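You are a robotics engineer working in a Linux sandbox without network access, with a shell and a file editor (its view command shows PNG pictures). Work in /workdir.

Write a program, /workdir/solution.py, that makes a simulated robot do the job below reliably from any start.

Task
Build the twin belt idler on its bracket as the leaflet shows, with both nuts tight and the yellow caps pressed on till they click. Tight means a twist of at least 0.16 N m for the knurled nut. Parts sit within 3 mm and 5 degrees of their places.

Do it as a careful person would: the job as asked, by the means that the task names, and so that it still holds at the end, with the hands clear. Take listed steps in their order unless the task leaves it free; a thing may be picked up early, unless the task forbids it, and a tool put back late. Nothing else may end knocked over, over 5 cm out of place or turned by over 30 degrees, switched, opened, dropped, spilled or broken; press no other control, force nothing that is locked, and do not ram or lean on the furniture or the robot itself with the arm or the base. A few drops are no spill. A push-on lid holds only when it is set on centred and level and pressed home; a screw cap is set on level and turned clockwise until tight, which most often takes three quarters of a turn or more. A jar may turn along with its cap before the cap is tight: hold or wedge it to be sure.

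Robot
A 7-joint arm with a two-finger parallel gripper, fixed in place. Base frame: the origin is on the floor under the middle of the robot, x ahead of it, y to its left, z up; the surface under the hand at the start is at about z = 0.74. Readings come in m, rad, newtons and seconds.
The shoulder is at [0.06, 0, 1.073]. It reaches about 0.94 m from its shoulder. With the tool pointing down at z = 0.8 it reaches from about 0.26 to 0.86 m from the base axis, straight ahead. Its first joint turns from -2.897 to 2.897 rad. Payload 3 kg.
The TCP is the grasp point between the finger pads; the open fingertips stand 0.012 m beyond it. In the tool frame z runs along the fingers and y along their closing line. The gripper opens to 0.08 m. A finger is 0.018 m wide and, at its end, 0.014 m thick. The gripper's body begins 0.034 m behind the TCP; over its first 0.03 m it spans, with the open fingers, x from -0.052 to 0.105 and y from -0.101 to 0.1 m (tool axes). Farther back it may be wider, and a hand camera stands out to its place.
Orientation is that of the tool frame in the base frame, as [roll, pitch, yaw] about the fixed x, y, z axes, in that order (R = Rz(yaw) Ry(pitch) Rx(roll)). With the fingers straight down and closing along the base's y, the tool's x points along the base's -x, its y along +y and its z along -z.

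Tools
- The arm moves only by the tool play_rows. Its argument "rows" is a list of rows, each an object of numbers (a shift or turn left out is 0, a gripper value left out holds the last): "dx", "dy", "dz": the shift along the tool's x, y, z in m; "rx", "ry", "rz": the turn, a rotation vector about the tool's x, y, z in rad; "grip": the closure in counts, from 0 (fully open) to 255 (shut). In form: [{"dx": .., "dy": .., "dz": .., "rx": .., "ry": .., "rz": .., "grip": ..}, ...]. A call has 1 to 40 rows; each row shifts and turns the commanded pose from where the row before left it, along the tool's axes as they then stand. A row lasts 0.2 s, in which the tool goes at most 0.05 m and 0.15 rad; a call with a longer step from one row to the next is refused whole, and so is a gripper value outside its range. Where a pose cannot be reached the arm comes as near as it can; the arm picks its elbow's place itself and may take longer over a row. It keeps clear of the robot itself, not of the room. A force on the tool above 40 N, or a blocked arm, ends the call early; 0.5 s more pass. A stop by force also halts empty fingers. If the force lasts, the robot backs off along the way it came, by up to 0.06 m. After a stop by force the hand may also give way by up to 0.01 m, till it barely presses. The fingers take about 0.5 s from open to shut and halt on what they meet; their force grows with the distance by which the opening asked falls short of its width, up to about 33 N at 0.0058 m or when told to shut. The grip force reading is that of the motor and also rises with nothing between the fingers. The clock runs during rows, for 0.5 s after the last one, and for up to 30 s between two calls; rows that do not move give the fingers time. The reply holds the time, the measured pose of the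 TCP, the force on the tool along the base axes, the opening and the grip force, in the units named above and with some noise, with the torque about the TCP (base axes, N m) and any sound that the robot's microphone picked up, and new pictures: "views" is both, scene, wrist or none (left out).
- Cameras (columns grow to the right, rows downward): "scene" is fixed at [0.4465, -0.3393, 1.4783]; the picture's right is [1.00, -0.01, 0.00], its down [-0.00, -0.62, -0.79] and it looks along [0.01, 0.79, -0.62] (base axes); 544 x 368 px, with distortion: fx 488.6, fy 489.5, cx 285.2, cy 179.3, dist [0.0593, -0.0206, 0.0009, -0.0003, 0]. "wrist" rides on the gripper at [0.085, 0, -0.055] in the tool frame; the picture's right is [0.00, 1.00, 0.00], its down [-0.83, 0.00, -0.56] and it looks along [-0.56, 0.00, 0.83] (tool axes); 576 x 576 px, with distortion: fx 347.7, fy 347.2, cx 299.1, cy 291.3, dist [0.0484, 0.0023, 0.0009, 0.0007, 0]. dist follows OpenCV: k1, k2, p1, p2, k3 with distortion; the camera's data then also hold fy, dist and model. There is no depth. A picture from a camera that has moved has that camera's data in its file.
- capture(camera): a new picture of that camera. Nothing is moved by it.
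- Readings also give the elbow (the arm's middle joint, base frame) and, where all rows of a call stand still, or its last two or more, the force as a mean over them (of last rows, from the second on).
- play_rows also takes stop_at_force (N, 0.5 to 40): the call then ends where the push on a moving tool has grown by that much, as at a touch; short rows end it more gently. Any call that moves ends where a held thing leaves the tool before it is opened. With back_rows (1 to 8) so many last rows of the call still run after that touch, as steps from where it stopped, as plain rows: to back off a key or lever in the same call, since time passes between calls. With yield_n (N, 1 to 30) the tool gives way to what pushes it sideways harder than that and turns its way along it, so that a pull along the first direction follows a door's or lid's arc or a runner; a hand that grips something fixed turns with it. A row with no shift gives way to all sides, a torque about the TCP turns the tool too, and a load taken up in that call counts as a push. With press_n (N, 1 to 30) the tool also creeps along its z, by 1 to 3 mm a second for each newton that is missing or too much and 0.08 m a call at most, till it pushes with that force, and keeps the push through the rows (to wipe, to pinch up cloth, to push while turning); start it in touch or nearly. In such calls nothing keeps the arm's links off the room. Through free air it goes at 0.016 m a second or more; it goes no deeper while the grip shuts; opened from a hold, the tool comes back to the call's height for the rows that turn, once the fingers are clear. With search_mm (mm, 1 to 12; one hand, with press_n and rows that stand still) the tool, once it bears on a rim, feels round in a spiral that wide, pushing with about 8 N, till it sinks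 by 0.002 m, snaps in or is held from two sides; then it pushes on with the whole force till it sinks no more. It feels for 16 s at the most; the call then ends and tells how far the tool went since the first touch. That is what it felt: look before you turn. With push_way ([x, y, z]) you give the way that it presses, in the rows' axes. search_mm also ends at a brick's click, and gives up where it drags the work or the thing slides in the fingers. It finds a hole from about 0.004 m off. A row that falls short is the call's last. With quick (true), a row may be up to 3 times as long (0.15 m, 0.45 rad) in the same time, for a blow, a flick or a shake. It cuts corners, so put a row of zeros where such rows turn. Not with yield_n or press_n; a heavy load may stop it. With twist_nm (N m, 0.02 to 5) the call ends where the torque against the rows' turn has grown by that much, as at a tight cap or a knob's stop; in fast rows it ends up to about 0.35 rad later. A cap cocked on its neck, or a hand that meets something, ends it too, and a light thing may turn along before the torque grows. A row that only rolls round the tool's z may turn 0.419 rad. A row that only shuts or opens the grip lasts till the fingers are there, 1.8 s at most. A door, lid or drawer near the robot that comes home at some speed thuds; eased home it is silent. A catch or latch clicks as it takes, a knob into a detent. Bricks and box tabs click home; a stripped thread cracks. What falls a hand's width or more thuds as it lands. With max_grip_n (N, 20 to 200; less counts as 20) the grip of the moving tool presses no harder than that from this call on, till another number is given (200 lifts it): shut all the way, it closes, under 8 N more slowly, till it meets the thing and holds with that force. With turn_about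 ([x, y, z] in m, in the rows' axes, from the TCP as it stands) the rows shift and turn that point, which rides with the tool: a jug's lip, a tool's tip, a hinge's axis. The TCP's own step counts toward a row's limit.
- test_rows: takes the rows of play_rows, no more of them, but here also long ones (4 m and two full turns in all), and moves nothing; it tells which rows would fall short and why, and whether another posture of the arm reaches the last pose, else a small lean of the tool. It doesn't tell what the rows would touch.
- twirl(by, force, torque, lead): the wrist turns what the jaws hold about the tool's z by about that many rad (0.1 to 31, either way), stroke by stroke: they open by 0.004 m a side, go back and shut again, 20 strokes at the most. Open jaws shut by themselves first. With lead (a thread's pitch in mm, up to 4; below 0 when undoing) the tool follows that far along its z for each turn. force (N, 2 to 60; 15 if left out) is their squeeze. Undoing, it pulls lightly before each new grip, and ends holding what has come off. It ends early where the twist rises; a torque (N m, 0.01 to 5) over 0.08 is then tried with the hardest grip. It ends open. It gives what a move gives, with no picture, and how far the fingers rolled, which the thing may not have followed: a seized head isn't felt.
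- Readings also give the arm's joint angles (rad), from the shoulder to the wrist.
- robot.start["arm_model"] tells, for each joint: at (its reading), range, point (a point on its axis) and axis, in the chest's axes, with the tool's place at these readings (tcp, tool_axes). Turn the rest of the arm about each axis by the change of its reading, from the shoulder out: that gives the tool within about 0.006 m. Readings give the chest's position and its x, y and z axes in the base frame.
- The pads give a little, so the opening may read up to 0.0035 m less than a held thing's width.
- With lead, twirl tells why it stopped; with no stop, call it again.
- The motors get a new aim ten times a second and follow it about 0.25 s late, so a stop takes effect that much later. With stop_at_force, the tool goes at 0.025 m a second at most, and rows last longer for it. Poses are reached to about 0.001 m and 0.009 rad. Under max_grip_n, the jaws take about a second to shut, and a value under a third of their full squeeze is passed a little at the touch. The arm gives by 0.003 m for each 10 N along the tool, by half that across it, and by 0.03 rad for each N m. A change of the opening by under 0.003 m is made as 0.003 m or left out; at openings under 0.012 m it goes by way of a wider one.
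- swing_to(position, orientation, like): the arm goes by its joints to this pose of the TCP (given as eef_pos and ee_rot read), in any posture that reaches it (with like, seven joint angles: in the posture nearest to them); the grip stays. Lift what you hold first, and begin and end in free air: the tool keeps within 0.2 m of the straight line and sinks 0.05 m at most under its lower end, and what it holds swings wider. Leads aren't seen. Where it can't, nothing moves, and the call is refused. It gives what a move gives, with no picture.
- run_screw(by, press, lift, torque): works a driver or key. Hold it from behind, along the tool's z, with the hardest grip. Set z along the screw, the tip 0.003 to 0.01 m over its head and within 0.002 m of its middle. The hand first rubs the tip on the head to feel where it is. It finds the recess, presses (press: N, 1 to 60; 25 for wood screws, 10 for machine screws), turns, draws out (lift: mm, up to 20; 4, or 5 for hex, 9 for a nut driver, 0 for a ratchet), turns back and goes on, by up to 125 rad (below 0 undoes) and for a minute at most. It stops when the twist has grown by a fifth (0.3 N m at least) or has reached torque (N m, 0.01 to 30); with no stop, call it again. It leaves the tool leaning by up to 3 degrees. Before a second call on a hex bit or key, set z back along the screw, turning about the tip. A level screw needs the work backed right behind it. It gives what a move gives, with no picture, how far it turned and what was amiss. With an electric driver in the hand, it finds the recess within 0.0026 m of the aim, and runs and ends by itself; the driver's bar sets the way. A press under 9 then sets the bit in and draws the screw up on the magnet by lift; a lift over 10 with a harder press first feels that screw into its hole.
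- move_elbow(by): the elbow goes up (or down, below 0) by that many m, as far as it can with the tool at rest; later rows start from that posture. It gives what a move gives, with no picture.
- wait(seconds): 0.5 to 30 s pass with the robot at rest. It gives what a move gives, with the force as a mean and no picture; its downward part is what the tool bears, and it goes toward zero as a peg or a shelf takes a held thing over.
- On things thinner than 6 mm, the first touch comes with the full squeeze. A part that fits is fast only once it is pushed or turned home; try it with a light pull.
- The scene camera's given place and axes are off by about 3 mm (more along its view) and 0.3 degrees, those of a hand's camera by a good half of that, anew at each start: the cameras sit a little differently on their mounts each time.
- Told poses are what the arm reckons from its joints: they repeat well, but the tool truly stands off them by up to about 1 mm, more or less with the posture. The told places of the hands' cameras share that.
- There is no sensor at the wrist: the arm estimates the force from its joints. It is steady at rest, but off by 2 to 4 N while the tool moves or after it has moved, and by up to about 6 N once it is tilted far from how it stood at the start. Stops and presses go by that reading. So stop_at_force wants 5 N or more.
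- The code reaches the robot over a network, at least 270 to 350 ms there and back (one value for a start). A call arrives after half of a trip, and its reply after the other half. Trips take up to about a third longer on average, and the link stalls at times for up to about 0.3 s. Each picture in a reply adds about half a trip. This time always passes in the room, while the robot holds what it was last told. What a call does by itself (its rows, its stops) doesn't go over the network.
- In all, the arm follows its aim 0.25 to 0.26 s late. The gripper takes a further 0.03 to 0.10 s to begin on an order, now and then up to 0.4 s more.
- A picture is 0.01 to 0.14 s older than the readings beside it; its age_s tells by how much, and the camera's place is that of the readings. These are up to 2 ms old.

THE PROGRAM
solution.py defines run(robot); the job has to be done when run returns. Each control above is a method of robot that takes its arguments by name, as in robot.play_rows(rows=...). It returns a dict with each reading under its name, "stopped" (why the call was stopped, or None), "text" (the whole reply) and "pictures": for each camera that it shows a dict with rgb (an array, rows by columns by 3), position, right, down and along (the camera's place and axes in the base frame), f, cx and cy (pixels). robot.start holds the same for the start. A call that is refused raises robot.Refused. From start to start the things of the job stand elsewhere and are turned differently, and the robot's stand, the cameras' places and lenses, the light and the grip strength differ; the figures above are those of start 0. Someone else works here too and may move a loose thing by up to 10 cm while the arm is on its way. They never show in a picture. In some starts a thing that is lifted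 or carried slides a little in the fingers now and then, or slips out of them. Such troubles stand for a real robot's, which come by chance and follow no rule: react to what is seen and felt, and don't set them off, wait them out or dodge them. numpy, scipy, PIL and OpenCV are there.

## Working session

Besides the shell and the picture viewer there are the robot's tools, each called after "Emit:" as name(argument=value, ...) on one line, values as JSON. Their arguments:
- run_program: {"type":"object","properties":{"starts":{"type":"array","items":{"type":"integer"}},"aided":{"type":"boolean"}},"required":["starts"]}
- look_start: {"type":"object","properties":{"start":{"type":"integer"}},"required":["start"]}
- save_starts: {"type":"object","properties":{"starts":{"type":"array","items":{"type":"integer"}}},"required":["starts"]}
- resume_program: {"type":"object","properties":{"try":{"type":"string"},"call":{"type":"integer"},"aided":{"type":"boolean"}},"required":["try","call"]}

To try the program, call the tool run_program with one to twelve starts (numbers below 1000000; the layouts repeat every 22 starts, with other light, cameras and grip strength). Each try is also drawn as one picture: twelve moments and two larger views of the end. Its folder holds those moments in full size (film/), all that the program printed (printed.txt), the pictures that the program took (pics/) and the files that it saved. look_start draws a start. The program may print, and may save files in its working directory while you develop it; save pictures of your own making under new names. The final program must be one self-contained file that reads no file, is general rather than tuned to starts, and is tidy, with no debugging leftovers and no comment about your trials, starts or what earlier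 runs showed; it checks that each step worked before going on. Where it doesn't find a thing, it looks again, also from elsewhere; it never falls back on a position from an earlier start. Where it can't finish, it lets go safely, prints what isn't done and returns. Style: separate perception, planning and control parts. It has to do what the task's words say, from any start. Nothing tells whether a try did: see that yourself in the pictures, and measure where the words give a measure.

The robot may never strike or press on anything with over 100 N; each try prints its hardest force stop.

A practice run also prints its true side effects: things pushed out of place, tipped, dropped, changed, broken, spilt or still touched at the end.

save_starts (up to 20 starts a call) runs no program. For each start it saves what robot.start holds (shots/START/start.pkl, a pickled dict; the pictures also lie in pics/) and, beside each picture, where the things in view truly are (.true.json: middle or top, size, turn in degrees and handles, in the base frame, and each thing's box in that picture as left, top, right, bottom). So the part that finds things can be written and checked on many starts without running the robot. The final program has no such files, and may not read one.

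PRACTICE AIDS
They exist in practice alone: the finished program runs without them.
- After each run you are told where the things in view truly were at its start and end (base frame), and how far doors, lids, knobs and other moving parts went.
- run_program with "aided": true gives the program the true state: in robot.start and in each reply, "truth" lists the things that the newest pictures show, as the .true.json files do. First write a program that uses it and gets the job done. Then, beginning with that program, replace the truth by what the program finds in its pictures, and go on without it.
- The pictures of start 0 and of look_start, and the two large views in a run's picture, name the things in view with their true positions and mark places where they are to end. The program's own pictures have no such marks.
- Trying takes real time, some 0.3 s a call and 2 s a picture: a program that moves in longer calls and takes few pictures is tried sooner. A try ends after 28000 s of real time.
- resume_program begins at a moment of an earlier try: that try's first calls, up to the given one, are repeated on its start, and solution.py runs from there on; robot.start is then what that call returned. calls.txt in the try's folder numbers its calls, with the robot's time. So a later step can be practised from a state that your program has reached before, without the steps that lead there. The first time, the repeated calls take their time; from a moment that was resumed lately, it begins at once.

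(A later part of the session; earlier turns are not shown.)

```bash
cd /workdir && cat src/30_plan.py src/40_arm.py
```

```text
# =============================================================================
# Planning
# =============================================================================

class Trouble(Exception):
    """A step did not work out; it may on another go."""


class Impasse(Exception):
    """The job cannot go on."""


JAW_ROOM = 12 * MM                      # how much wider than a part the fingers open
HOVER = 50 * MM                         # how far above a grasp the hand stops to look
TRAVEL_HEIGHT = STUD_TOP + 18 * MM      # of the lowest point of hand and load, above the plate
FREE_AIR_Z = ROUGH_TABLE_Z + 0.2
WIND_LEAST, WIND_MOST = 1.3, 6.8        # the range of a pose's wind
LEANS = -0.5, 0.9                       # the range of the lean with the fingers at the table
UPPER_ARM, FOREARM, WRIST_OFFSET, WRIST_TO_TCP = 0.3266, 0.3928, 0.088, 0.207
SPANS = 0.22, 0.707                     # the range of the wrist's distance from the shoulder
WRIST_BACKBEND = 0.25                   # how far the hand may bend back from the line of the forearm


def pinch_point(lean):
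    """The point between the pads, near their lower corner, at which parts are gripped; in the tool's frame."""
    return np.array([-5 * lean, 0, 8]) * MM


def finger_depth(lean):
    """How far the fingers' lowest edge is below the TCP."""
    return FINGER_HALF_WIDTH * abs(np.sin(lean)) + FINGER_TIP * np.cos(lean)


def easy_wind(lean):
    """The wind that has the wrist on the robot's side."""
    return 2 * np.pi if lean > 0.15 else np.pi


@dataclass(frozen=True)
class Hold:
    """How a part sits in the hand: its foot in the tool's frame, and the lean that has it upright."""
    kind: Kind
    foot: np.ndarray
    lean: float

    @classmethod
    def planned(cls, kind, lean, height=None):
        """The hold that has the fingers' lowest edge at the part's usual height, or at this one."""
        axes = Pose(np.zeros(3), 0.0, lean).axes
        foot = np.r_[(axes @ pinch_point(lean))[:2], -finger_depth(lean) - (height or kind.hold)]
        return cls(kind, foot @ axes, lean)

    @classmethod
    def measured(cls, part, tcp, axes):
        up = part.axis @ axes
        return cls(part.kind, (part.foot - tcp) @ axes, np.arctan2(up[0], -up[2]))

    def pose(self, foot, heading):
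        """The pose that has the part upright with its foot at this point."""
        pose = Pose(foot, heading, self.lean)
        return pose.shifted(-pose.axes @ self.foot)

    def part(self, tcp, axes):
        return Part(self.kind, tcp + axes @ self.foot, axes=axes @ Pose(tcp, 0.0, self.lean).axes.T)


def hang(pose, hold):
    """How far the lowest point of the fingers and their load is below the TCP."""
    return max(finger_depth(pose.lean), pose.tcp[2] - hold.part(pose.tcp, pose.axes).lowest if hold else 0.0)


def steps_through(poses, most_shift, most_turn):
    """Evenly spaced poses that lead from the first pose through the others."""
    steps = []
    for a, b in zip(poses, poses[1:]):
        shift, swing, tip = b.tcp - a.tcp, b.heading - a.heading, b.lean - a.lean
        count = int(np.ceil(max(np.linalg.norm(shift) / most_shift, np.hypot(swing, tip) / most_turn)))
        steps += [Pose(a.tcp + t * shift, a.heading + t * swing, a.lean + t * tip)
                  for t in np.arange(1, count + 1) / max(count, 1)]
    return steps or [poses[-1]]


def reachable(pose):
    """Whether the arm gets there without being folded up, stretched out, or bent back too far at the wrist."""
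    fingers, flange = pose.axes[:, 2], pose.tcp - WRIST_TO_TCP * pose.axes[:, 2] - SHOULDER
    along, across = flange @ fingers, np.linalg.norm(np.cross(flange, fingers)) - WRIST_OFFSET
    span = np.hypot(along, across)
    if not SPANS[0] < span < SPANS[1]:
        return False
    forearm = np.arccos((span ** 2 + FOREARM ** 2 - UPPER_ARM ** 2) / (2 * span * FOREARM))
    return forearm - np.arctan2(across, along) < WRIST_BACKBEND


def clearance(pose, opening, obstacles):
    """The distance from the hand to the nearest of these points, counted up to 2 cm."""
    local = (obstacles - pose.tcp) @ pose.axes
    local = local[(abs(local[:, 0] - 0.03) < 0.1) & (abs(local[:, 1]) < 0.125) & (local[:, 2] < 0.032)][:, None]
    low, high = np.vstack([BODY_BOXES, finger_boxes(opening)]).swapaxes(0, 1)
    return np.linalg.norm(local - np.clip(local, low, high), axis=2).min(initial=0.02)


def crowding(pose, kind, obstacles):
    """A cost that grows as the hand, open round such a part, gets near to things; infinite where it cannot be."""
    room = clearance(pose, kind.width + JAW_ROOM, obstacles) if reachable(pose) else 0.0
    return max(0.0, 2 - room / (4 * MM)) ** 2 if room > MM else np.inf


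def lookout(point, height, aside=0.0):
    """An upright pose at that height above a point, from which the hand's camera shows it."""
    towards, back = bearing(point), min(0.45 * height, distance(point) - 0.34)
    return Pose(point + turn(towards * UP) @ [-back, aside, height], towards + np.pi)


def resting(towards):
    """An upright pose on this bearing with free air all round."""
    return Pose(SHOULDER + 0.48 * level(towards), towards + np.pi)


class Bench:
    """What stands where, and the poses and ways that keep the hand clear of it."""

    def __init__(self, bracket, leaflet):
        self.bracket, self.leaflet, self.cards = bracket, leaflet, np.zeros((0, 3))
        self.loose, self.done, self.tried = [], [], []

    @property
    def floors(self):
        return self.bracket.table_z + CARD_HEIGHT, self.bracket.table_z

    def place(self, reach, angle):
        """The point of the table at this distance from the shoulder and this angle from the bracket."""
        return np.r_[SHOULDER[:2], self.bracket.table_z] + reach * level(bearing(self.bracket.origin) + angle)

    def lacks(self, kind):
        return number_of(kind, self.loose + self.done) < number_of(kind, STEPS)

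    def may_stand(self, points):
        """Whether these points are off the fixture and not behind the leaflet."""
        free = (abs((points - self.bracket.origin) @ turn(self.bracket.yaw * UP))[..., :2] > FIXTURE_HALF).any(-1)
        if self.leaflet:
            behind, aside, _ = ((points - self.leaflet.foot) @ turn(self.leaflet.yaw * UP)).T
            free &= (behind < 0) | (abs(aside) > LEAFLET_WIDTH / 2 + 0.3 * behind)
        return free

    def may_lie(self, part):
        """Whether a stray part would be on top of whatever else is there."""
        cover = (self.obstacles(over=part.middle[2] - 5 * MM) - part.middle)[:, :2]
        corners = lattice([-3, 3], [-3, 3]) * MM
        buried = all((np.linalg.norm(cover - corner, axis=1) < 4.5 * MM).any() for corner in corners)
        local = (part.surface - self.bracket.origin) @ turn(self.bracket.yaw * UP)
        local = local[np.hypot(local[:, 0], abs(local[:, 1]) - HOLE_Y) > HOLE_RADIUS + 3 * MM]
        sunk = any(((abs(local[:, :2]) < halves - 3 * MM).all(1) & (local[:, 2] < top - 3 * MM)).any()
                   for halves, top in [*SLABS, (np.inf, -PLATE_HEIGHT)])
        return not buried and not sunk and 0.3 < distance(part.middle) < 0.9

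    def standing(self, part):
        """The part set true on the table or a card, if that is how it stands."""
        for floor in self.floors:
            if part.tilt < 0.12 and abs(part.foot[2] - floor) < 2.5 * MM and self.may_stand(part.foot):
                return Part(part.kind, np.r_[part.middle[:2], floor])
        return None

    def seated(self, step, bracket=None):
        """A step's part on its seat."""
        among = [drum + np.array([0, 1, 1]) * (other.seat - step.seat)
                 for other in self.done if other.y == step.y and other != step for drum in other.kind.drums]
        if not step.in_hole:
            among.append((STUD_RADIUS, -step.seat, STUD_TOP - step.seat))
        return Part(step.kind, (bracket or self.bracket).point(0, step.y, step.seat), among=tuple(among))

    def built(self):
        """The surfaces of the studs and of the parts fitted so far."""
        studs = [self.bracket.point(0, y) + drum_surface(STUD_RADIUS, 0, STUD_TOP) for y in (STUD_Y, -STUD_Y)]
        return studs + [self.seated(step).surface for step in self.done]

    def obstacles(self, over=None):
        """Points all over what the hand could meet above this height, which is the cards' unless it is given."""
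        surfaces = [self.bracket.surface, self.cards, *self.built(), *(part.surface for part in self.loose)]
        if self.leaflet:
            surfaces.append(self.leaflet.surface - 4 * MM * level(self.leaflet.yaw))
        points = np.vstack(surfaces).astype(np.float32)
        return points[points[:, 2] > (self.floors[0] if over is None else over) + 3 * MM]

    def best_heading(self, hold, feet, obstacles):
        """(cost, heading) of the best way to hold the part at all these places."""
        towards = bearing(feet[0])
        best = np.inf, towards + easy_wind(hold.lean)
        for swing in sorted(np.arange(-60, 61) * 0.1, key=abs):
            cost, wind = abs(swing), easy_wind(hold.lean) + swing
            if cost < best[0] and WIND_LEAST < wind < WIND_MOST:
                cost += sum(crowding(hold.pose(foot, towards + wind), hold.kind, obstacles) for foot in feet)
                best = min(best, (cost, towards + wind))
        return best

    def release_height(self, step, hold, heading):
        """How far down the part's foot can be taken before the hand would meet something."""
        lowest, obstacles = UNFASTENED.get(step.kind, step.seat), self.obstacles()
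        for height in np.arange(step.entry, lowest - MM / 2, -MM):
            pose = hold.pose(self.bracket.point(0, step.y, height - MM), heading)
            if min(clearance(pose, hold.kind.width + room, obstacles) for room in (0, JAW_ROOM)) < 1.5 * MM:
                return height
        return lowest

    def place_heading(self, step, hold):
        """(cost, heading) for fitting the held part."""
        lowest = step.seat if step.in_hole else max(step.seat, 42 * MM)
        feet = [self.bracket.point(0, step.y, z) for z in (lowest + 9 * MM, step.entry + 15 * MM)]
        return self.best_heading(hold, feet, self.obstacles())

    def grasp(self, part, step):
        """The pose in which to grip a standing part so that it can also be fitted, if there is one."""
        obstacles, best = self.obstacles(over=part.foot[2]), (np.inf, None)
        leans = (0.6, 0.7, 0.45, 0.3, 0.0) if step.in_hole else (0.0, 0.25, 0.4, 0.55, 0.7)
        for rank, lean in enumerate(leans):
            if 2 * rank < best[0]:
                hold = Hold.planned(part.kind, lean)
                cost, heading = self.best_heading(hold, [part.foot, part.foot + HOVER * UP], obstacles)
                cost += 2 * rank + self.place_heading(step, hold)[0]
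                if cost < best[0]:
                    best = cost, hold.pose(part.foot, heading)
        return best[1]

    def rescue(self, part):
        """The pose in which to grip a stray part so that leaning the hand sets it most nearly upright, if any.

        New poses are preferred to those tried before. At need, the fingertips may touch down on something low.
        """
        waist, best = part.placed((part.kind.hold + part.kind.height) / 2 * UP), (np.inf, None)
        every, tall = (np.vstack([self.obstacles(over=z), part.surface]) for z in (part.lowest, waist[2] - 2 * MM))
        for wind, lean in product(np.arange(WIND_LEAST, WIND_MOST, 0.1), np.linspace(*LEANS, 11)):
            pose = Pose(waist, bearing(waist) + wind, lean)
            askew = abs(part.axis @ pose.axes[:, 1])
            if askew > 0.3:
                continue
            pose = pose.shifted(-pose.axes @ pinch_point(lean))
            pose = pose.at_height(max(pose.tcp[2], part.lowest + 2 * MM + finger_depth(lean)))
            upright = Hold.measured(part, pose.tcp, pose.axes).lean
            cost = 12 * abs(upright - np.clip(upright, *LEANS)) + 6 * askew + abs(lean) + abs(upright)
            cost += 0.2 * abs(wind - easy_wind(lean)) + 5 * sum(pose.resembles(other) for other in self.tried)
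            if cost < best[0]:
                way_down = [pose.shifted(z * UP) for z in (0, HOVER, 0.11)]
                cost += min(extra + sum(crowding(place, part.kind, obstacles) for place in way_down)
                            for extra, obstacles in ((0, every), (8, tall)))
                best = min(best, (cost, pose), key=lambda option: option[0])
        self.tried += [best[1]] if best[1] else []
        return best[1]

    def parking(self, hold):
        """The pose that sets a held part down on the free table before the bracket, as nearly upright as may be."""
        obstacles = self.obstacles(over=self.bracket.table_z)
        spot = max((self.place(distance(self.bracket.origin) - 0.14, angle) for angle in np.arange(-0.2, 0.21, 0.05)),
                   key=lambda point: np.linalg.norm(obstacles - point, axis=1).min())
        leaning = Hold(hold.kind, np.zeros(3), np.clip(hold.lean, *LEANS))
        tcp = spot + (hang(leaning.pose(spot, 0.0), hold) + 0.5 * MM) * UP
        heading = self.best_heading(leaning, [tcp, tcp + (PLATE_HEIGHT + TRAVEL_HEIGHT) * UP], obstacles)[1]
        return leaning.pose(tcp, heading)

    def pushing(self, step, bracket):
        """The pose that has the fingertips on the top of the step's part, or as far down as the hand can go."""
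        hold = Hold.planned(step.kind, 0.6 if step.in_hole else 0.0, step.kind.height)
        heading = self.place_heading(step, hold)[1]
        return hold.pose(bracket.point(0, step.y, self.release_height(step, hold, heading)), heading)

    def stroke(self, tcp, opening):
        """The widest range of headings through which the upright hand can roll here."""
        obstacles, towards, ends = self.obstacles(), bearing(tcp), []
        for way, limit in ((-0.1, WIND_LEAST + 0.1), (0.1, 2 * np.pi)):
            wind = np.pi
            while way * (limit - wind) > 0 and clearance(Pose(tcp, towards + wind + way), opening, obstacles) > 4 * MM:
                wind += way
            ends.append(towards + wind)
        return ends

    def raised(self, pose, hold=None):
        """The pose lifted so that the hand and its load are above the studs."""
        return pose.at_height(max(pose.tcp[2], self.bracket.origin[2] + TRAVEL_HEIGHT + hang(pose, hold)))

    def route(self, start, goal, opening, hold=None):
        """Up, across and down; by way of the robot's side of the table where the straight way is not clear.

        Wide turns are made upright, since they would twist the arm if the hand leant.
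        """
        up, over, obstacles = self.raised(start, hold), self.raised(goal, hold), self.obstacles()
        wide_turn = abs(goal.wind - start.wind) > 1.5
        across = [self.raised(replace(pose, lean=0.0), hold) if wide_turn else pose for pose in (up, over)]

        def room(poses):
            return min(clearance(pose, opening, obstacles) if reachable(pose) else 0.0 for pose in poses)

        if clearance(goal, opening, obstacles) == 0:
            raise Trouble("there is no room for the hand")
        options, enough = [], min(12 * MM, room([up, over]) - MM)
        for back in (0.0, 0.05, 0.1, 0.15):
            way = [up, *(pose.shifted(-back * level(bearing(pose.tcp))) for pose in across), over]
            options.append((room(steps_through(way, 0.02, 0.12)), way))
            if options[-1][0] >= enough:
                break
        return max(options, key=lambda option: option[0])[1] + [goal]


# =============================================================================
# Control
# =============================================================================

ROW_SECONDS, MOST_ROWS, ROW_SHIFT, ROW_TURN, ROW_ROLL = 0.2, 40, 0.048, 0.14, 0.41
STILL = {"dx": 0.0}
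EASY_JOINTS = 0.0, 0.0, 2.1, 0.0, 1.0, 0.0  # all but the first, with the hand upright at shoulder height
HOLDING_FORCE = 1.0
SPIRALS = 1.2 * MM, 3 * MM
YIELD = 0.3 * MM    # how far the arm gives for each newton along the fingers
GIVE = 0.5 * MM     # how far the hand lags its aim for each newton that it presses with


def row(shift, rotation=(0.0, 0.0, 0.0)):
    return dict(zip(("dx", "dy", "dz", "rx", "ry", "rz"), map(float, (*shift, *rotation))))


def clipped(vector, length):
    return vector * length / max(np.linalg.norm(vector), length)


def grip_row(opening):
    return {"grip": int(np.clip(round(255 * (1 - opening / FULL_OPENING)), 0, 255))}


class Arm:
    """Moves the hand through poses. Rows count from the robot's last aim, so that aim is tracked here."""

    def __init__(self, robot):
        self.robot, self.sounds = robot, set()
        self.start_from(robot.start)

    def start_from(self, reading):
        self.reading = reading
        self.aim_tcp, self.aim_axes = self.tcp, self.axes
        self.pose = self.measured_pose(bearing(self.tcp) + np.pi - self.reading["joint angles"][6])

    def measured_pose(self, rough_heading):
        side = self.axes[:, 0]
        return Pose(self.tcp, rough_heading + wrap(np.arctan2(side[1], side[0]) - rough_heading), np.arcsin(side[2]))

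    @property
    def tcp(self):
        return np.array(self.reading["eef_pos"], float)

    @property
    def axes(self):
        return Rotation.from_euler("xyz", self.reading["ee_rot"]).as_matrix()

    @property
    def opening(self):
        return self.reading["gripper_width"]

    @property
    def lost_load(self):
        return "left the tool" in (self.reading["stopped"] or "")

    @property
    def heard_click(self):
        return any(word in sound for sound in self.sounds for word in ("click", "snap"))

    @property
    def contorted(self):
        """Whether the upper arm or the forearm has rolled so far that joints may run into their stops."""
        joints = self.reading["joint angles"]
        return abs(joints[2]) > 1.1 or abs(joints[4]) > 1.8

    def swing(self, pose):
        """Go by the joints to an upright pose in free air, and into the posture that has the elbow on top."""
        angles = Rotation.from_matrix(pose.axes).as_euler("xyz")
        with suppress(self.robot.Refused):
            self.start_from(self.robot.swing_to(position=pose.tcp.tolist(), orientation=angles.tolist(),
                                                like=[float(bearing(pose.tcp)), *EASY_JOINTS]))

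    def play(self, rows, in_touch=False, **options):
        """Play rows and follow the aim along. Tells whether they ran to their end."""
        self.reading = self.robot.play_rows(rows=rows, **options)
        self.sounds.add(str(self.reading.get("heard")))
        for step in rows:
            self.aim_tcp = self.aim_tcp + self.aim_axes @ [step.get(key, 0.0) for key in ("dx", "dy", "dz")]
            self.aim_axes = self.aim_axes @ turn([step.get(key, 0.0) for key in ("rx", "ry", "rz")])
        miss, twist = self.tcp - self.aim_tcp, Rotation.from_matrix(self.aim_axes.T @ self.axes).as_rotvec()
        arrived = not self.reading["stopped"] and np.linalg.norm(miss) < 6 * MM and np.linalg.norm(twist) < 0.05
        if arrived and in_touch:
            return True
        self.aim_tcp = self.aim_tcp + (0.5 if arrived else 1.0) * miss
        self.aim_axes = self.aim_axes @ turn((0.3 if np.linalg.norm(twist) < 0.03 else 1.0) * twist)
        if not arrived:
            self.pose = self.measured_pose(self.pose.heading)
        return arrived

    def move(self, *poses, speed=0.2, opening=None, **options):
        """Go through the poses in turn and come to rest. Tells whether the hand got there."""
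        steps = steps_through([self.pose, *poses], speed * ROW_SECONDS, ROW_TURN - 0.02)
        while steps:
            batch, steps = steps[:MOST_ROWS - 2], steps[MOST_ROWS - 2:]
            rows, tcp, axes = [], self.aim_tcp, self.aim_axes
            for pose in batch:
                shift = clipped((pose.tcp - tcp) @ axes, ROW_SHIFT)
                rotation = clipped(Rotation.from_matrix(axes.T @ pose.axes).as_rotvec(), ROW_TURN)
                rows.append(row(shift, rotation))
                tcp, axes = tcp + axes @ shift, axes @ turn(rotation)
            if opening is not None:
                rows[0].update(grip_row(opening))
            self.pose = batch[-1]
            if not self.play(rows + [STILL] * 2, **(dict(options, views="none") if steps else options)):
                return False
        return True

    def drag(self, tcp):
        """Take the TCP to a point, letting the hand turn where a joint is at its stop."""
        for _ in range(8):
            if self.move(replace(self.pose, tcp=tcp)) or self.reading["stopped"]:
                break

    def grip(self, opening, **options):
        self.play([grip_row(opening), STILL], **options)

    def grips(self):
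        """Whether the fingers hold something. On rubber their force flickers, so a low reading is taken again."""
        if self.reading["grip_force"] < HOLDING_FORCE:
            self.play([STILL] * 3, views="wrist")
        return self.opening > 4 * MM and self.reading["grip_force"] >= HOLDING_FORCE

    def feel_round(self, radius, force=8.0):
        """Push down lightly while going round in a spiral, so that a part that has caught finds its way on."""
        middle = self.pose.shifted(-force * YIELD * UP)
        count = 8 * round(1 + radius / (0.7 * MM))
        spiral = [middle.shifted(radius * (i + 1) / count * level(i * np.pi / 4)) for i in range(count)]
        self.move(middle, *spiral, middle, in_touch=True)
        self.pose = replace(self.pose, tcp=self.tcp)

    def lower(self, z, spirals=SPIRALS):
        """Go straight down to this height. Tells whether the hand got there.

        Wherever it catches, it feels round in these spirals one by one; 0 stands for a plain new try.
        """
        caught, untried = np.inf, []
        for _ in range(10):
            self.move(self.pose.at_height(z), speed=0.025, stop_at_force=8)
            dbg('lower', '%.1f' % ((self.tcp[2] - z) * 1e3), untried)
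            if self.lost_load or self.tcp[2] < z + 1.5 * MM:
                return not self.lost_load
            if self.tcp[2] < caught - 2 * MM:
                caught, untried = self.tcp[2], list(spirals)
            if not untried:
                break
            if radius := untried.pop(0):
                self.feel_round(radius)
            if self.lost_load:
                break
        return False

    def roll(self, angle, sink=0.0, step=ROW_ROLL):
        """Rows that roll the upright hand clockwise by this angle, as seen from above, while it sinks."""
        count = max(1, int(np.ceil(abs(angle) / step)))
        self.pose = Pose(self.pose.tcp - sink * UP, self.pose.heading - angle)
        return [row((0, 0, sink / count), (0, 0, angle / count))] * count

    def press(self, force):
        """Press along the fingers for two seconds."""
        self.play([STILL] * 10, press_n=force)
        self.pose = replace(self.pose, tcp=self.tcp)
        self.aim_tcp = self.tcp + GIVE * force * self.axes[:, 2]
```

```bash
cd /workdir && cat src/50_job.py
```

```text
# =============================================================================
# The job
# =============================================================================

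# (x, y, z) in the bracket's frame, swing and lean of the poses that calibrate the hand's camera.
CALIBRATION_POSES = [((-0.03, -0.02, 0.12), 0.8, 0), ((0, 0, 0.125), 0, 0.35),
                     ((-0.03, 0.02, 0.12), -0.8, 0), ((-0.09, 0, 0.11), 0, -0.25)]
# (distance from the shoulder, angle from the bracket) of the places where parts are looked for, round by round.
SURVEY = [[(0.68, -0.32), (0.74, -0.55), (0.68, 0.32), (0.74, 0.55)],
          [(0.8, 0.4), (0.6, 0.45), (0.6, -0.45), (0.8, -0.4)],
          [(0.72, -0.8), (0.55, -0.7), (0.52, -0.1), (0.52, 0.15), (0.55, 0.7), (0.72, 0.8)]]
SEARCH = [*product([0.38], np.linspace(-0.7, 0.7, 4)), *product((0.52, 0.66, 0.8), np.linspace(-0.75, 0.75, 7))]
SEEN, PLAINLY_SEEN = 0.35, 0.55     # likenesses from which a part counts as being there
SEAT_TOLERANCE = 2.2 * MM
RUBBER_GRIP = 27.6 * MM             # the opening that holds a rubber mount and leaves it round
SQUEEZE = {NUT: {"max_grip_n": 33}, CAP: {"max_grip_n": 24}}
ATTEMPTS = 6


class Job:
    def __init__(self, robot):
        self.robot, self.arm = robot, Arm(robot)
        self.mount, self.bench = np.zeros(6), None
        self.hold = None        # how the part in the fingers is taken to sit
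        self.last_seen = None   # how a picture last showed it to sit

    def relax(self):
        """Rise into free air and swing into an easy posture there."""
        arm, rest = self.arm, resting(bearing(self.arm.tcp))
        for pose in (self.bench.raised(arm.pose, self.hold) if self.bench else arm.pose, rest):
            arm.drag(pose.tcp)
            self.check_way()
        if arm.tcp[2] > FREE_AIR_Z:
            arm.swing(rest)
            self.check_way()
        dbg('RELAX', arm.reading['joint angles'])

    def check_way(self):
        """Make sure that the last move met nothing and lost nothing."""
        if self.arm.reading["stopped"] and not self.arm.lost_load:
            raise Trouble(f"the arm was {self.arm.reading['stopped']}")
        if self.hold and not self.arm.grips():
            raise Trouble(f"the {self.hold.kind.name} slipped out of the fingers")

    def travel(self, goal, opening=None, **options):
        """Go to a pose over the top of everything. The fingers change their opening once they are up."""
        arm = self.arm
        for fell_short in (False, True):
            if fell_short or (arm.contorted and not self.hold):
                self.relax()
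            way = self.bench.route(arm.pose, goal, opening or arm.opening, self.hold) if self.bench else [goal]
            rise_first = opening is not None and len(way) > 1 and way[0].tcp[2] > arm.tcp[2] + 5 * MM
            arrived = (not rise_first or arm.move(way.pop(0))) and arm.move(*way, opening=opening, **options)
            self.check_way()
            if arrived:
                return
        raise Trouble("the arm does not get there")

    # ----- looking ---------------------------------------------------------

    def view(self):
        """The hand camera's picture from the last move."""
        view = View(self.arm.reading["pictures"]["wrist"], self.mount)
        view.hide_fingers(self.arm.tcp, self.arm.axes, self.arm.opening)
        return view

    def look_from(self, pose, opening=FULL_OPENING):
        self.travel(pose, opening, views="wrist")
        return self.view()

    def find_bracket(self):
        """Look where the fixed camera shows something red, then all along the table."""
        hints = [bracket.origin for bracket, _ in spot_brackets(View(self.robot.start["pictures"]["scene"]))[:3]]
        hints += [0.7 * level(angle) + ROUGH_TABLE_Z * UP for angle in np.arange(1.5, -1.6, -0.5)]
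        for point in hints:
            for _ in range(2):
                view = self.look_from(lookout(point, 0.2))
                spots = spot_brackets(view)
                if not spots:
                    break
                bracket, match = fit_bracket(view, spots[0][0], 4 * MM, (12, 8, 4, 2.5))
                if spots[0][1] and match > 0.7:
                    return bracket, view
                point = spots[0][0].origin
        raise Impasse("the bracket is nowhere to be seen")

    def get_ready(self):
        """Find the bracket, calibrate the hand's camera on it, and find the leaflet, the cards and the parts."""
        bracket, first = self.find_bracket()
        facing = bearing(bracket.origin) + wrap(2 * (bracket.yaw - bearing(bracket.origin))) / 2
        sightings = [(first, bracket)]
        for place, swing, lean in CALIBRATION_POSES:
            view = self.look_from(Pose(Bracket(bracket.origin, facing).point(*place), facing + np.pi + swing, lean))
            sightings.append((view, fit_bracket(view, bracket, 4 * MM, (12, 8, 4, 2.5))[0]))
        self.mount, bracket, misfit = calibrate(sightings)
        if misfit > 0.5:
            raise Impasse("the pictures of the bracket do not agree")
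        self.bench = Bench(bracket, find_leaflet([view for view, _ in sightings], bracket))
        dbg('calib', self.mount * 1e3, bracket, misfit, self.bench.leaflet)
        cards = find_cards([first, *self.survey([first])], bracket)
        self.bench.cards = cards[self.bench.may_stand(cards)]

    def survey(self, earlier=()):
        """Look over the table, ever more widely and at last for faint matches too, until each part is seen twice."""
        bench, views = self.bench, []
        for places, least_score in zip(SURVEY, (0.45, 0.45, 0.27)):
            views += [self.look_from(lookout(bench.place(*place) + CARD_HEIGHT * UP, 0.25)) for place in places]
            bench.leaflet = find_leaflet([*earlier, *views[:4]], bench.bracket) or bench.leaflet
            parts = find_parts(views, bench.floors, bench.may_stand, least_score)
            bench.loose = [part for part in parts if part.looks > 1]
            dbg('survey', bench.leaflet, [(p.kind.name, p.foot.round(3).tolist(), round(float(p.score), 2)) for p in bench.loose])
            if not any(bench.lacks(kind) for kind in KINDS):
                break
        return views

    def look_round(self, point):
        """Pictures of a point of the table from three sides, with what is known to be there taken out of them."""
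        bench = self.bench
        views = [self.look_from(lookout(point, *where)) for where in ((0.2, -0.06), (0.16, 0.0), (0.2, 0.06))]
        known = bench.loose + [bench.seated(step) for step in bench.done]
        for view in views:
            view.explain(placed_outline(part, view.eye) for part in known)
            if bench.leaflet:
                view.hide(bench.leaflet.surface + 40 * MM * UP)
        return views

    def look_for(self, kind, point):
        """The best match for a stray part near this point, if any. A distant match gets a closer look."""
        views = []
        for _ in range(2):
            point = np.r_[point[:2], self.bench.bracket.table_z]
            views += self.look_round(point)
            part = find_stray(views, kind, point, self.bench.may_lie)
            dbg('ROUND', kind.name, point, part and (part.middle, 'tilt %.2f score %.2f' % (part.tilt, part.score)))
            tag(kind='stray', name=kind.name, foot=part.foot, axes=part.axes) if part else None
            if not part or part.score < SEEN or np.linalg.norm((part.middle - point)[:2]) < 50 * MM:
                break
            point = part.middle
        return part

    def search(self, kind, point):
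        """Find a part again: first round the point, then ever farther off."""
        places = sorted((self.bench.place(*place) for place in SEARCH), key=lambda place: np.linalg.norm(place - point))
        best, enough = Part(kind, point, 0.0), SEEN + (0.1 if kind.colour == "yellow" else 0.15)
        for place in [point, *places]:
            best = likeliest([best, self.look_for(kind, place) or best])[0]
            if best.score > enough:
                break
        if best.score < SEEN:
            raise Impasse(f"a {kind.name} is nowhere to be seen")
        return best

    def refit_bracket(self):
        """The bracket as the arm has it in this posture."""
        view = self.view()
        held = [self.hold.part(self.arm.tcp, self.arm.axes).surface] if self.hold else []
        for surface in self.bench.built() + held:
            view.hide(surface)
        bracket, match = fit_bracket(view, self.bench.bracket, 0.5 * MM, (5, 3, 2))
        dbg('refit', (bracket.origin - self.bench.bracket.origin) * 1e3, '%.4f %.2f' % (bracket.yaw - self.bench.bracket.yaw, match))
        return bracket if match > 0.6 else self.bench.bracket

    def find_over_seat(self, step):
        """The step's part at any height on its stud or in its hole, as seen from two sides; None if it is not there."""
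        bench, seated, views = self.bench, self.bench.seated(step), []
        for aside in (-0.04, 0.04):
            views.append(self.look_from(lookout(seated.foot, 0.125, aside)))
            views[-1].eye += seated.foot - bench.seated(step, self.refit_bracket()).foot
        heights = np.arange(-2 * MM, step.entry - step.seat + 2 * MM, 0.3 * MM)
        part = fit_part(views, best_shifted(views, seated, np.outer(heights, UP)), ON_ITS_STUD, (2, 2))
        dbg('OVER', step, (part.foot - seated.foot) * 1e3, '%.2f' % part.score)
        tag(kind='over', name=step.kind.name, foot=part.foot, axes=part.axes, among=part.among)
        return part if part.score > SEEN else None

    # ----- taking and putting down -----------------------------------------

    def see_hold(self, expected, ways, freedoms):
        """How the picture has the part in the fingers, and by how many pixels that is news."""
        arm, kind = self.arm, expected.kind
        if not (arm.grips() and -7.5 * MM < arm.opening - kind.width < 1.5 * MM):
            raise Trouble(f"the fingers have no proper hold of the {kind.name}")
        view, guess = self.view(), expected.part(arm.tcp, arm.axes)
        if kind is MOUNT:
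            guess = replace(guess, squash=0.7 * (1 - arm.opening / kind.width))
        part = fit_part([view], best_shifted([view], guess, shifts_along(ways, 5 * MM)), freedoms, (3, 2))
        apart = min(pixels_apart(view, part, known) for known in (guess, self.hold.part(arm.tcp, arm.axes)))
        dbg('hold', kind.name, 'd', ((part.foot - guess.foot) @ arm.axes) * 1e3, 'score %.2f px %.1f' % (part.score, apart))
        tag(kind='hold', name=kind.name, foot=part.foot, axes=part.axes, squash=part.squash)
        if part.score < 0.2:
            raise Trouble(f"the {kind.name} does not show in the fingers as it should")
        return Hold.measured(part, arm.tcp, arm.axes), apart

    def check_hold(self):
        """Follow the part if it has slid in the fingers since the last look."""
        before, hold, axes = self.last_seen, self.hold, self.arm.axes
        seen, apart = self.see_hold(before, axes.T[::2], leeway((1, 0.3, 1), (0, 0.03), axes))
        if apart > 2.5:
            self.hold = Hold(hold.kind, hold.foot + seen.foot - before.foot, hold.lean + seen.lean - before.lean)
            self.last_seen = seen
            dbg('SLID')

    def close_on(self, kind):
        """Grip a part. A rubber mount is gripped anew until it is neither squashed nor loose."""
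        arm, asked = self.arm, RUBBER_GRIP if kind is MOUNT else 0.0
        arm.grip(asked, views="wrist", **SQUEEZE.get(kind, {}))
        for _ in range(4):
            if kind is MOUNT and not (arm.grips() and abs(arm.opening - RUBBER_GRIP) < 1.4 * MM):
                asked += 0.35 * (RUBBER_GRIP - arm.opening)
                arm.grip(kind.width + JAW_ROOM)
                arm.grip(asked, views="wrist")
        if not arm.grips():
            raise Trouble(f"the fingers missed the {kind.name}")

    def pick(self, part, pose, just_seen=False):
        """Look at the part from just above the pose, then go down and grip it. One just seen may be hidden there."""
        arm, kind = self.arm, part.kind
        if pose is None:
            raise Trouble(f"the hand cannot get at the {kind.name}")
        view = self.look_from(pose.shifted(HOVER * UP), kind.width + JAW_ROOM)
        seen = fit_part([view], best_shifted([view], part, shifts_along(LEVEL_WAYS, 4 * MM)), ON_ITS_FLOOR, (2, 2))
        dbg('hover', (seen.foot - part.foot) * 1e3, '%.2f' % seen.score)
        tag(kind='hover', name=kind.name, foot=seen.foot, axes=seen.axes)
        if seen.score < SEEN:
            if not just_seen:
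                raise Trouble(f"the {kind.name} is no longer where it was")
            seen = part
        pose = pose.shifted(seen.foot - part.foot)
        if not (arm.move(pose.shifted(30 * MM * UP), speed=0.05) and arm.lower(pose.tcp[2], spirals=(0.0,))):
            if arm.tcp[2] > pose.tcp[2] + 5 * MM:
                raise Trouble(f"the fingers met something on their way to the {kind.name}")
            arm.move(pose.at_height(arm.tcp[2] + MM))
        hold = Hold.measured(seen, arm.tcp, arm.axes)
        self.hold = replace(hold, foot=hold.foot * [1, 0, 1])
        self.close_on(kind)

    def take(self, step):
        """Take the farthest of the parts that suit the step."""
        bench = self.bench
        choice = [part for part in bench.loose if part.kind is step.kind]
        if not choice:
            raise Trouble(f"no {step.kind.name} has been seen")
        part = max(choice, key=lambda part: distance(part.foot))
        bench.loose.remove(part)
        dbg('TAKE', step, part.foot)
        self.pick(part, bench.grasp(part, step))
        self.last_seen, apart = self.see_hold(self.hold, LEVEL_WAYS, ON_ITS_FLOOR)
        if apart > 5:
            self.hold = self.last_seen

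    def let_go(self):
        self.arm.grip(max(self.hold.kind.width + JAW_ROOM, self.arm.opening + JAW_ROOM / 2))
        self.hold = None

    def put_down(self):
        """Empty the hand. What it still holds is set down on the free table, or failing that right below."""
        arm = self.arm
        if self.hold and arm.grips():
            pose = self.bench.parking(self.hold)
            dbg('PARK', pose, self.hold.lean)
            with suppress(Trouble):
                self.travel(pose.shifted(15 * MM * UP))
            if arm.grips():
                arm.lower(pose.tcp[2], spirals=(0.0,))
        if self.hold:
            self.let_go()

    def retrieve(self, step, stray):
        """Have a stray part stand upright where the hand can take it."""
        bench = self.bench
        for _ in range(ATTEMPTS):
            part = bench.standing(stray)
            if part and bench.grasp(part, step):
                bench.loose.append(part)
                return
            dbg('RESCUE')
            self.pick(stray, bench.rescue(stray), just_seen=True)
            self.put_down()
            stray = self.search(step.kind, self.arm.tcp)
        raise Trouble(f"the {step.kind.name} does not stay upright")

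    # ----- fitting ---------------------------------------------------------

    def set_on(self, step):
        """Take the held part onto its stud or into its hole, as far as the hand can go along, and let go.

        A part that catches is lifted and tried a little aside. Only on a stud does it feel round first,
        since rubber would cling and tip it over.
        """
        arm, bench = self.arm, self.bench
        heading = bench.place_heading(step, self.hold)[1]
        self.travel(self.hold.pose(bench.bracket.point(0, step.y, step.entry + 12 * MM), heading), views="wrist")
        for attempt in range(8 if step.in_hole else 3):
            self.check_hold()
            bracket, hold = self.refit_bracket(), self.hold
            release = bench.release_height(step, hold, heading)
            aim = bracket.point(0, step.y) + 0.8 * MM * np.sqrt(attempt) * level(heading + 0.75 + 2.4 * attempt)
            above, below = (hold.pose(aim + z * UP, heading) for z in (step.entry + 5 * MM, release))
            arrived = arm.move(above, speed=0.025) and arm.lower(below.tcp[2], () if step.in_hole else SPIRALS)
            dbg('INSERT', step, attempt, 'wind %.2f release %.1f reached %.1f' % (heading - bearing(below.tcp), release * 1e3, (hold.part(arm.tcp, arm.axes).foot[2] - bracket.origin[2]) * 1e3), (arm.tcp - below.tcp) * 1e3)
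            if arm.lost_load:
                self.let_go()
                raise Trouble(f"the {step.kind.name} slipped out of the fingers")
            if arrived:
                self.let_go()
                return bracket
            if not arm.move(above.shifted(7 * MM * UP), speed=0.05, views="wrist"):
                break
        raise Trouble(f"the {step.kind.name} does not go on")

    def tighten(self, step, bracket):
        """Turn the nut down stroke by stroke, until it has stood the twist twice running."""
        arm, wide = self.arm, NUT.width + 10 * MM

        def pose(turn_left, heading):
            return Hold.planned(NUT, 0.0).pose(bracket.point(0, step.y, step.seat + turn_left * THREAD_LEAD), heading)

        def wind_back(turn_left, angle):
            start = (least + most + angle) / 2
            arm.play(arm.roll(arm.pose.heading - start) + [STILL])
            if not arm.move(pose(turn_left, start)):
                raise Trouble("the fingers do not get round the nut")

        least, most = self.bench.stroke(pose(THREAD_ANGLE / 2, 0.0).tcp, wide)
        self.travel(pose(THREAD_ANGLE, np.clip(arm.pose.heading, least, most)), wide)
        strokes = int(np.ceil((THREAD_ANGLE + 1.5) / (most - least)))
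        angle, stood = (THREAD_ANGLE + 1.5) / strokes, 0
        for turn_left in np.arange(strokes, 0, -1) * angle:
            wind_back(turn_left, angle)
            arm.play([grip_row(0.0), *arm.roll(angle, angle * THREAD_LEAD), STILL, STILL, grip_row(wide)])
            if arm.opening < wide - 2 * MM:
                arm.grip(wide)
        for _ in range(12):
            wind_back(0.0, 1.5)
            arm.play([grip_row(0.0), STILL, STILL], in_touch=True)
            arm.play(arm.roll(1.2, step=0.06), in_touch=True, twist_nm=TIGHT + 0.03)
            stood = stood + 1 if "torque" in (arm.reading["stopped"] or "") else 0
            dbg('TWIST', stood)
            arm.play([*arm.roll(0.3), STILL, STILL], in_touch=True)
            arm.grip(wide)
            if stood == 2:
                return
        raise Trouble("the nut does not come tight")

    def push_down(self, step, bracket):
        """Bear lightly on the part's top with the fingertips, either side of its bore."""
        kind, pose = step.kind, self.bench.pushing(step, bracket)
        above = pose.at_height(bracket.origin[2] + step.entry + kind.height + finger_depth(pose.lean) + 3 * MM)
        self.travel(above, 2 * kind.bore + 4 * MM if kind.bore else 0.0)
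        self.arm.lower(pose.tcp[2] - MM)

    def press_cap(self, step, bracket):
        """Press on the cap, ever harder, until it clicks."""
        self.push_down(step, bracket)
        for force in (16, 22, 28):
            self.arm.press(force)
            dbg('CAP', force, self.arm.sounds, '%.1f' % ((self.arm.tcp[2] - bracket.origin[2]) * 1e3 - 27))
            if self.arm.heard_click:
                return
        raise Trouble("the cap does not click")

    def check_seat(self, step, bracket):
        """Rise and look whether the part sits where it should. One that has stuck on its way is pushed home."""
        arm, bench = self.arm, self.bench
        arm.move(bench.raised(arm.pose.shifted(30 * MM * UP)), speed=0.1, views="wrist")
        seated = bench.seated(step, bracket)
        part = fit_part([self.view()], seated, ON_ITS_STUD, (3, 2))
        dbg('SEAT', step, (part.foot - seated.foot) * 1e3, '%.2f' % part.score)
        tag(kind='seat', name=step.kind.name, foot=part.foot, axes=part.axes, among=part.among)
        if part.score > PLAINLY_SEEN and np.linalg.norm(part.foot - seated.foot) < SEAT_TOLERANCE:
            return
        for _ in range(3):
            part = self.find_over_seat(step)
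            if part is None:
                break
            if np.linalg.norm(part.foot - bench.seated(step).foot) < SEAT_TOLERANCE:
                return
            self.push_down(step, bracket)
        raise Trouble(f"the {step.kind.name} is not on its seat")

    def recover(self, step):
        """Sort things out after a trouble. Tells whether the step's part is where set_on would have left it."""
        arm, bench, seat = self.arm, self.bench, self.bench.seated(step).foot
        self.put_down()
        if not bench.lacks(step.kind):
            return False
        lost_at, part = arm.tcp, None
        if np.linalg.norm((lost_at - seat)[:2]) < 0.1:
            lost_at, part = (lost_at + seat) / 2, self.find_over_seat(step)
        if part and (step.kind in UNFASTENED or np.linalg.norm(part.foot - seat) < SEAT_TOLERANCE):
            return True
        self.retrieve(step, part or self.search(step.kind, lost_at))
        return False

    def fit(self, step):
        """Do one step of the leaflet, with a new go after each trouble."""
        self.arm.sounds.clear()
        for attempt in range(ATTEMPTS):
            try:
                bracket = self.bench.bracket
                if attempt == 0 or not self.recover(step):
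                    self.take(step)
                    bracket = self.set_on(step)
                if step.kind is NUT:
                    self.tighten(step, bracket)
                if step.kind is CAP:
                    self.press_cap(step, bracket)
                self.check_seat(step, bracket)
                self.bench.done.append(step)
                return
            except Trouble as trouble:
                dbg('TROUBLE', trouble)
                print(f"{step}: {trouble}")
        raise Impasse(f"the {step} cannot be fitted")

    def withdraw(self):
        """Put down what is still held and take the hand clear of everything."""
        self.put_down()
        self.arm.move(self.arm.pose.at_height(max(self.arm.tcp[2], FREE_AIR_Z)))


def run(robot):
    job = Job(robot)
    try:
        job.get_ready()
        for step in STEPS:
            job.fit(step)
        print("The idler is built: both nuts are tight and both caps have clicked.")
    except (Trouble, Impasse, robot.Refused) as reason:
        left = [str(step) for step in STEPS if not job.bench or step not in job.bench.done]
        print(f"Stopped: {reason}. Not fitted: {', '.join(left)}.")
    job.withdraw()
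```

```bash
cd /workdir && cat dev/t_flat.py; cat dev/rounds.py; cat dev/t_stray.py; cat dev/t_stray3.py; cat dev/build.sh; cat dev/exp.sh; ls dev runs 2>/dev/null | head -150
```

```text
import sys; sys.path.insert(0,'dev')
from lib import *
from itertools import permutations
def along(view,points,tangents):
    px,nm=view.trace(points,tangents); return (sample(view.grain,px)*doubled(*nm.T)).sum(1)
def flat(views,part,z):
    own=other=0
    for a,b in permutations((views[0],views[-1])):
        P,T=placed_outline(part,a.eye); Q=a.on_plane(a.project(P),z); U=unit(a.on_plane(a.project(P+MM*T),z)-Q+1e-9)
        seen=a.sees(P)&b.sees(Q); here=np.maximum(along(a,P,T),0)*seen
        own+=here.sum(); other+=np.minimum(here,np.maximum(along(b,Q,U),0)).sum()
    return other/(own+1e-6)
T=[];F=[]
for d in pickle.load(open('/tmp/rounds.pkl','rb')):
    t=d['tags']; p=Part(BYNAME[t['name']],t['foot'],axes=t['axes']); V=[mkview(r,d['m']) for r in d['V']]; tz=Bracket(*d['b']).table_z
    f=[flat(V,p,tz+h) for h in (0,CARD_HEIGHT,PLATE_HEIGHT)]
    (T if d['true'] else F).append((max(f),'%s#%d %s t%.1f s%.2f z%.0f %s'%(d['run'][-3:],d['n'],t['name'][-6:],p.tilt,d['score'],(p.middle[2]-tz)*1e3,np.array(f)),d['score']))
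print('true',len(T),np.percentile([x[0] for x in T],[0,25,50,75,90,100])); print('\n'.join(x[1] for x in sorted(T)[-6:]))
W=[x for x in T if x[2]<.62]; print('weak true',len(W),np.percentile([x[0] for x in W],[0,25,50,75,90,100])); print('\n'.join(x[1] for x in sorted(W)[-5:]))
print('false',len(F),np.percentile([x[0] for x in F],[0,10,25,50,75,100])); print('\n'.join(x[1] for x in sorted(F)[:22]))
import glob,re,sys,numpy as np
for f in sorted(sum((glob.glob('runs/%s/log.txt'%g) for g in sys.argv[1:]),[])):
    seq=[]
    def flush():
        if not seq: return
        best=max(seq,key=lambda s:s[2])
        print(f[5:17],seq[0][0],len(seq),'first@%.0f'%(1e3*np.linalg.norm((seq[0][4]-best[1])[:2])),'true:',' '.join('%.2f(%.1f)@%.0f'%(s[2],s[3],1e3*np.linalg.norm((s[4]-s[1])[:2])) for s in seq if np.linalg.norm(s[1]-best[1])<.02)[:110],'false max %.2f'%max([0]+[s[2] for s in seq if np.linalg.norm(s[1]-best[1])>=.02])); seq.clear()
    for l in open(f):
        m=re.match(r'ROUND (.*?) \[(.*?)\] \(array\((.*?)\), .tilt (\S+) score ([\d.]+)',l)
        if m: seq.append((m[1],np.array(eval(m[3])),float(m[5]),float(m[4]),np.array(m[2].split(),float)))
        elif l.startswith(('TAKE','RESCUE')): flush()
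    flush()
from lib import *
from multiprocessing import Pool
cv2.setNumThreads(1)
def one(s):
    run='021_start%d'%s; L,m,b=setup(run); D=[r for r in L if r.get('tags',{}).get('kind')=='drop']; ims=[]; out=''
    W=[mkview(r,m) for r in L[1:14] if 'wrist' in r.get('pictures',{}) and 'tags' not in r][:9]; W=[W[0]]+W[5:9]
    B=Bench(b,find_leaflet(W,b)); c=find_cards(W,b); B.cards=c[B.may_stand(c)]
    B.loose=[Part(BYNAME[n],f) for n,f in pickle.load(open('runs/%s/loose.pkl'%run,'rb'))]
    H=[r['tags'] for r in L if r.get('tags',{}).get('kind')=='hover']
    for i in range(0,len(D),3):
        k=BYNAME[D[i]['tags']['name']]; h=[t for t in H if t['name']==k.name][-1]
        B.loose=[p for p in B.loose if np.linalg.norm(p.foot-h['foot'])>.006 or p.kind is not k]
        if len(sys.argv)>1 and not re.search(sys.argv[1],"%d %s"%(s,k.name)):
            B.loose+=[Part.around(k,np.array(t['centre']),UP) for t in D[i+1]['truth'] if NAMES.get(t['name']) is k and not any(q.kind is k and np.linalg.norm(q.middle-t['centre'])<.007 for q in B.loose)]; continue
        V=[mkview(r,m) for r in D[i:i+3]]; t0=time.process_time()
        for v in V:
            v.explain([placed_outline(p,v.eye) for p in B.loose])
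            v.hide(B.leaflet.surface+.04*UP)
        p=find_stray(V,k,np.r_[D[i]['tags']['at'][:2],b.table_z],B.may_lie); dt=time.process_time()-t0
        T=[t for r in D[i:i+3] for t in r['truth'] if NAMES.get(t['name']) is k and not any(q.kind is k and np.linalg.norm(q.middle-t['centre'])<.007 for q in B.loose)]
        tr='true %s tilt %s'%(T[0]['centre'],T[0]['tilt']) if T else 'no truth'
        if p is None: out+='%d %s none %s\n'%(s,k.name,tr); continue
        err=np.linalg.norm(p.middle-T[0]['centre'])*1e3 if T else -1
        if len(sys.argv)>1 or p.score<.6 or p.tilt>.08 or err>1.5: out+='%d %-13s %.1fs score %.2f n%d tilt %3.0f err %.1f %s\n'%(s,k.name,dt,p.score,p.looks,np.degrees(p.tilt),err,tr)
        ims+=[crop(v,p,170,'%d %s %.2f'%(s,k.name[-6:],likeness(v,p))) for v in (V if len(sys.argv)>1 else V[1:2])]
        if p.score>.45: B.loose.append(p)
    return out,ims
with Pool(2) as P: R=P.map(one,(1,2,3,5,6,7))
print(''.join(r[0] for r in R)); montage(sum((r[1] for r in R),[]),9)
import sys; sys.path.insert(0,'dev')
from lib import *
L,m,b=setup('030_start214'); B=Bench(b,None); ims=[]
for idx,pt in (((42,43,44),[.319,.607]),((45,46,47),[.4213,.6309]),((42,43,44,45,46,47),[.4213,.6309])):
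    V=[mkview(L[i],m) for i in idx]
    for v in V: v.explain([])
    t=time.time(); p=find_stray(V,MOUNT,np.r_[pt,b.table_z],lambda q:B.may_lie(q) and np.linalg.norm(q.middle[:2]-[.42,.63])<.08)
    print(idx,p.middle*1e3,'tilt %.2f score %.2f %.0fs'%(p.tilt,p.score,time.time()-t)); ims+=[crop(v,p,200,'%.2f'%likeness(v,p)) for v in V]
montage(ims,6)
#!/bin/bash
cd /workdir && cat src/*.py dev/proxy.py > solution.py && python3 -c "import ast;ast.parse(open('solution.py').read())"
#!/bin/bash
# exp.sh FILE : src + experiment (defines run) + proxy
cd /workdir && cat src/*.py $1 dev/proxy.py > solution.py && python3 -c "import ast;ast.parse(open('solution.py').read())"
dev:
ba.py
ba1.py
build.sh
cal.pkl
cam.py
catch.py
clean.sh
collect.py
d1.py
e1.py
e2.py
e3.py
e4.py
e5.py
e6.py
e7.py
e8.py
ed.py
exlib.py
exp.sh
expo.py
hand.py
knurl.py
lib.py
liner.py
mg.py
mkset.py
mkset2.py
mkset3.py
mont.py
prof.py
proxy.py
raw.py
rec.py
rounds.py
rz.py
rz2.py
show.py
story.py
sum.py
survey.pkl
t_cal.py
t_cap.py
t_col.py
t_col2.py
t_find.py
t_find2.py
t_fit.py
t_flat.py
t_plan.py
t_score.py
t_spot.py
t_stray.py
t_stray2.py
t_stray3.py
t_stray4.py
tags.py
tune.py
v1.py
v2.py
v3.py
v4.py
v5.py
v6.py
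v7.py
v8.py
v9.py
x8.npy

runs:
002_start1
004_start8
005_start8
006_start8
007_start8
008_start8
009_start8
010_start8
011_start8
012_start23
012_start29
012_start43
013_start44
013_start46
013_start47
013_start49
013_start50
013_start53
013_start55
013_start57
013_start59
013_start61
013_start63
013_start65
014_start100
014_start101
014_start102
014_start103
014_start109
014_start117
015_start100
015_start109
015_start117
016_start100
017_start100
017_start109
017_start117
017_start118
017_start119
017_start120
018_start109
019_start109
020_start109
021_start1
021_start2
021_start3
021_start5
021_start6
021_start7
022_start117
022_start119
022_start121
022_start122
022_start123
022_start124
023_start1
023_start2
023_start5
024_start3
024_start6
024_start7
024_start8
025_start8
026_start200
026_start201
026_start202
026_start203
026_start204
026_start205
026_start206
026_start207
026_start208
026_start209
026_start210
026_start211
027_start200
027_start205
028_start200
028_start205
```

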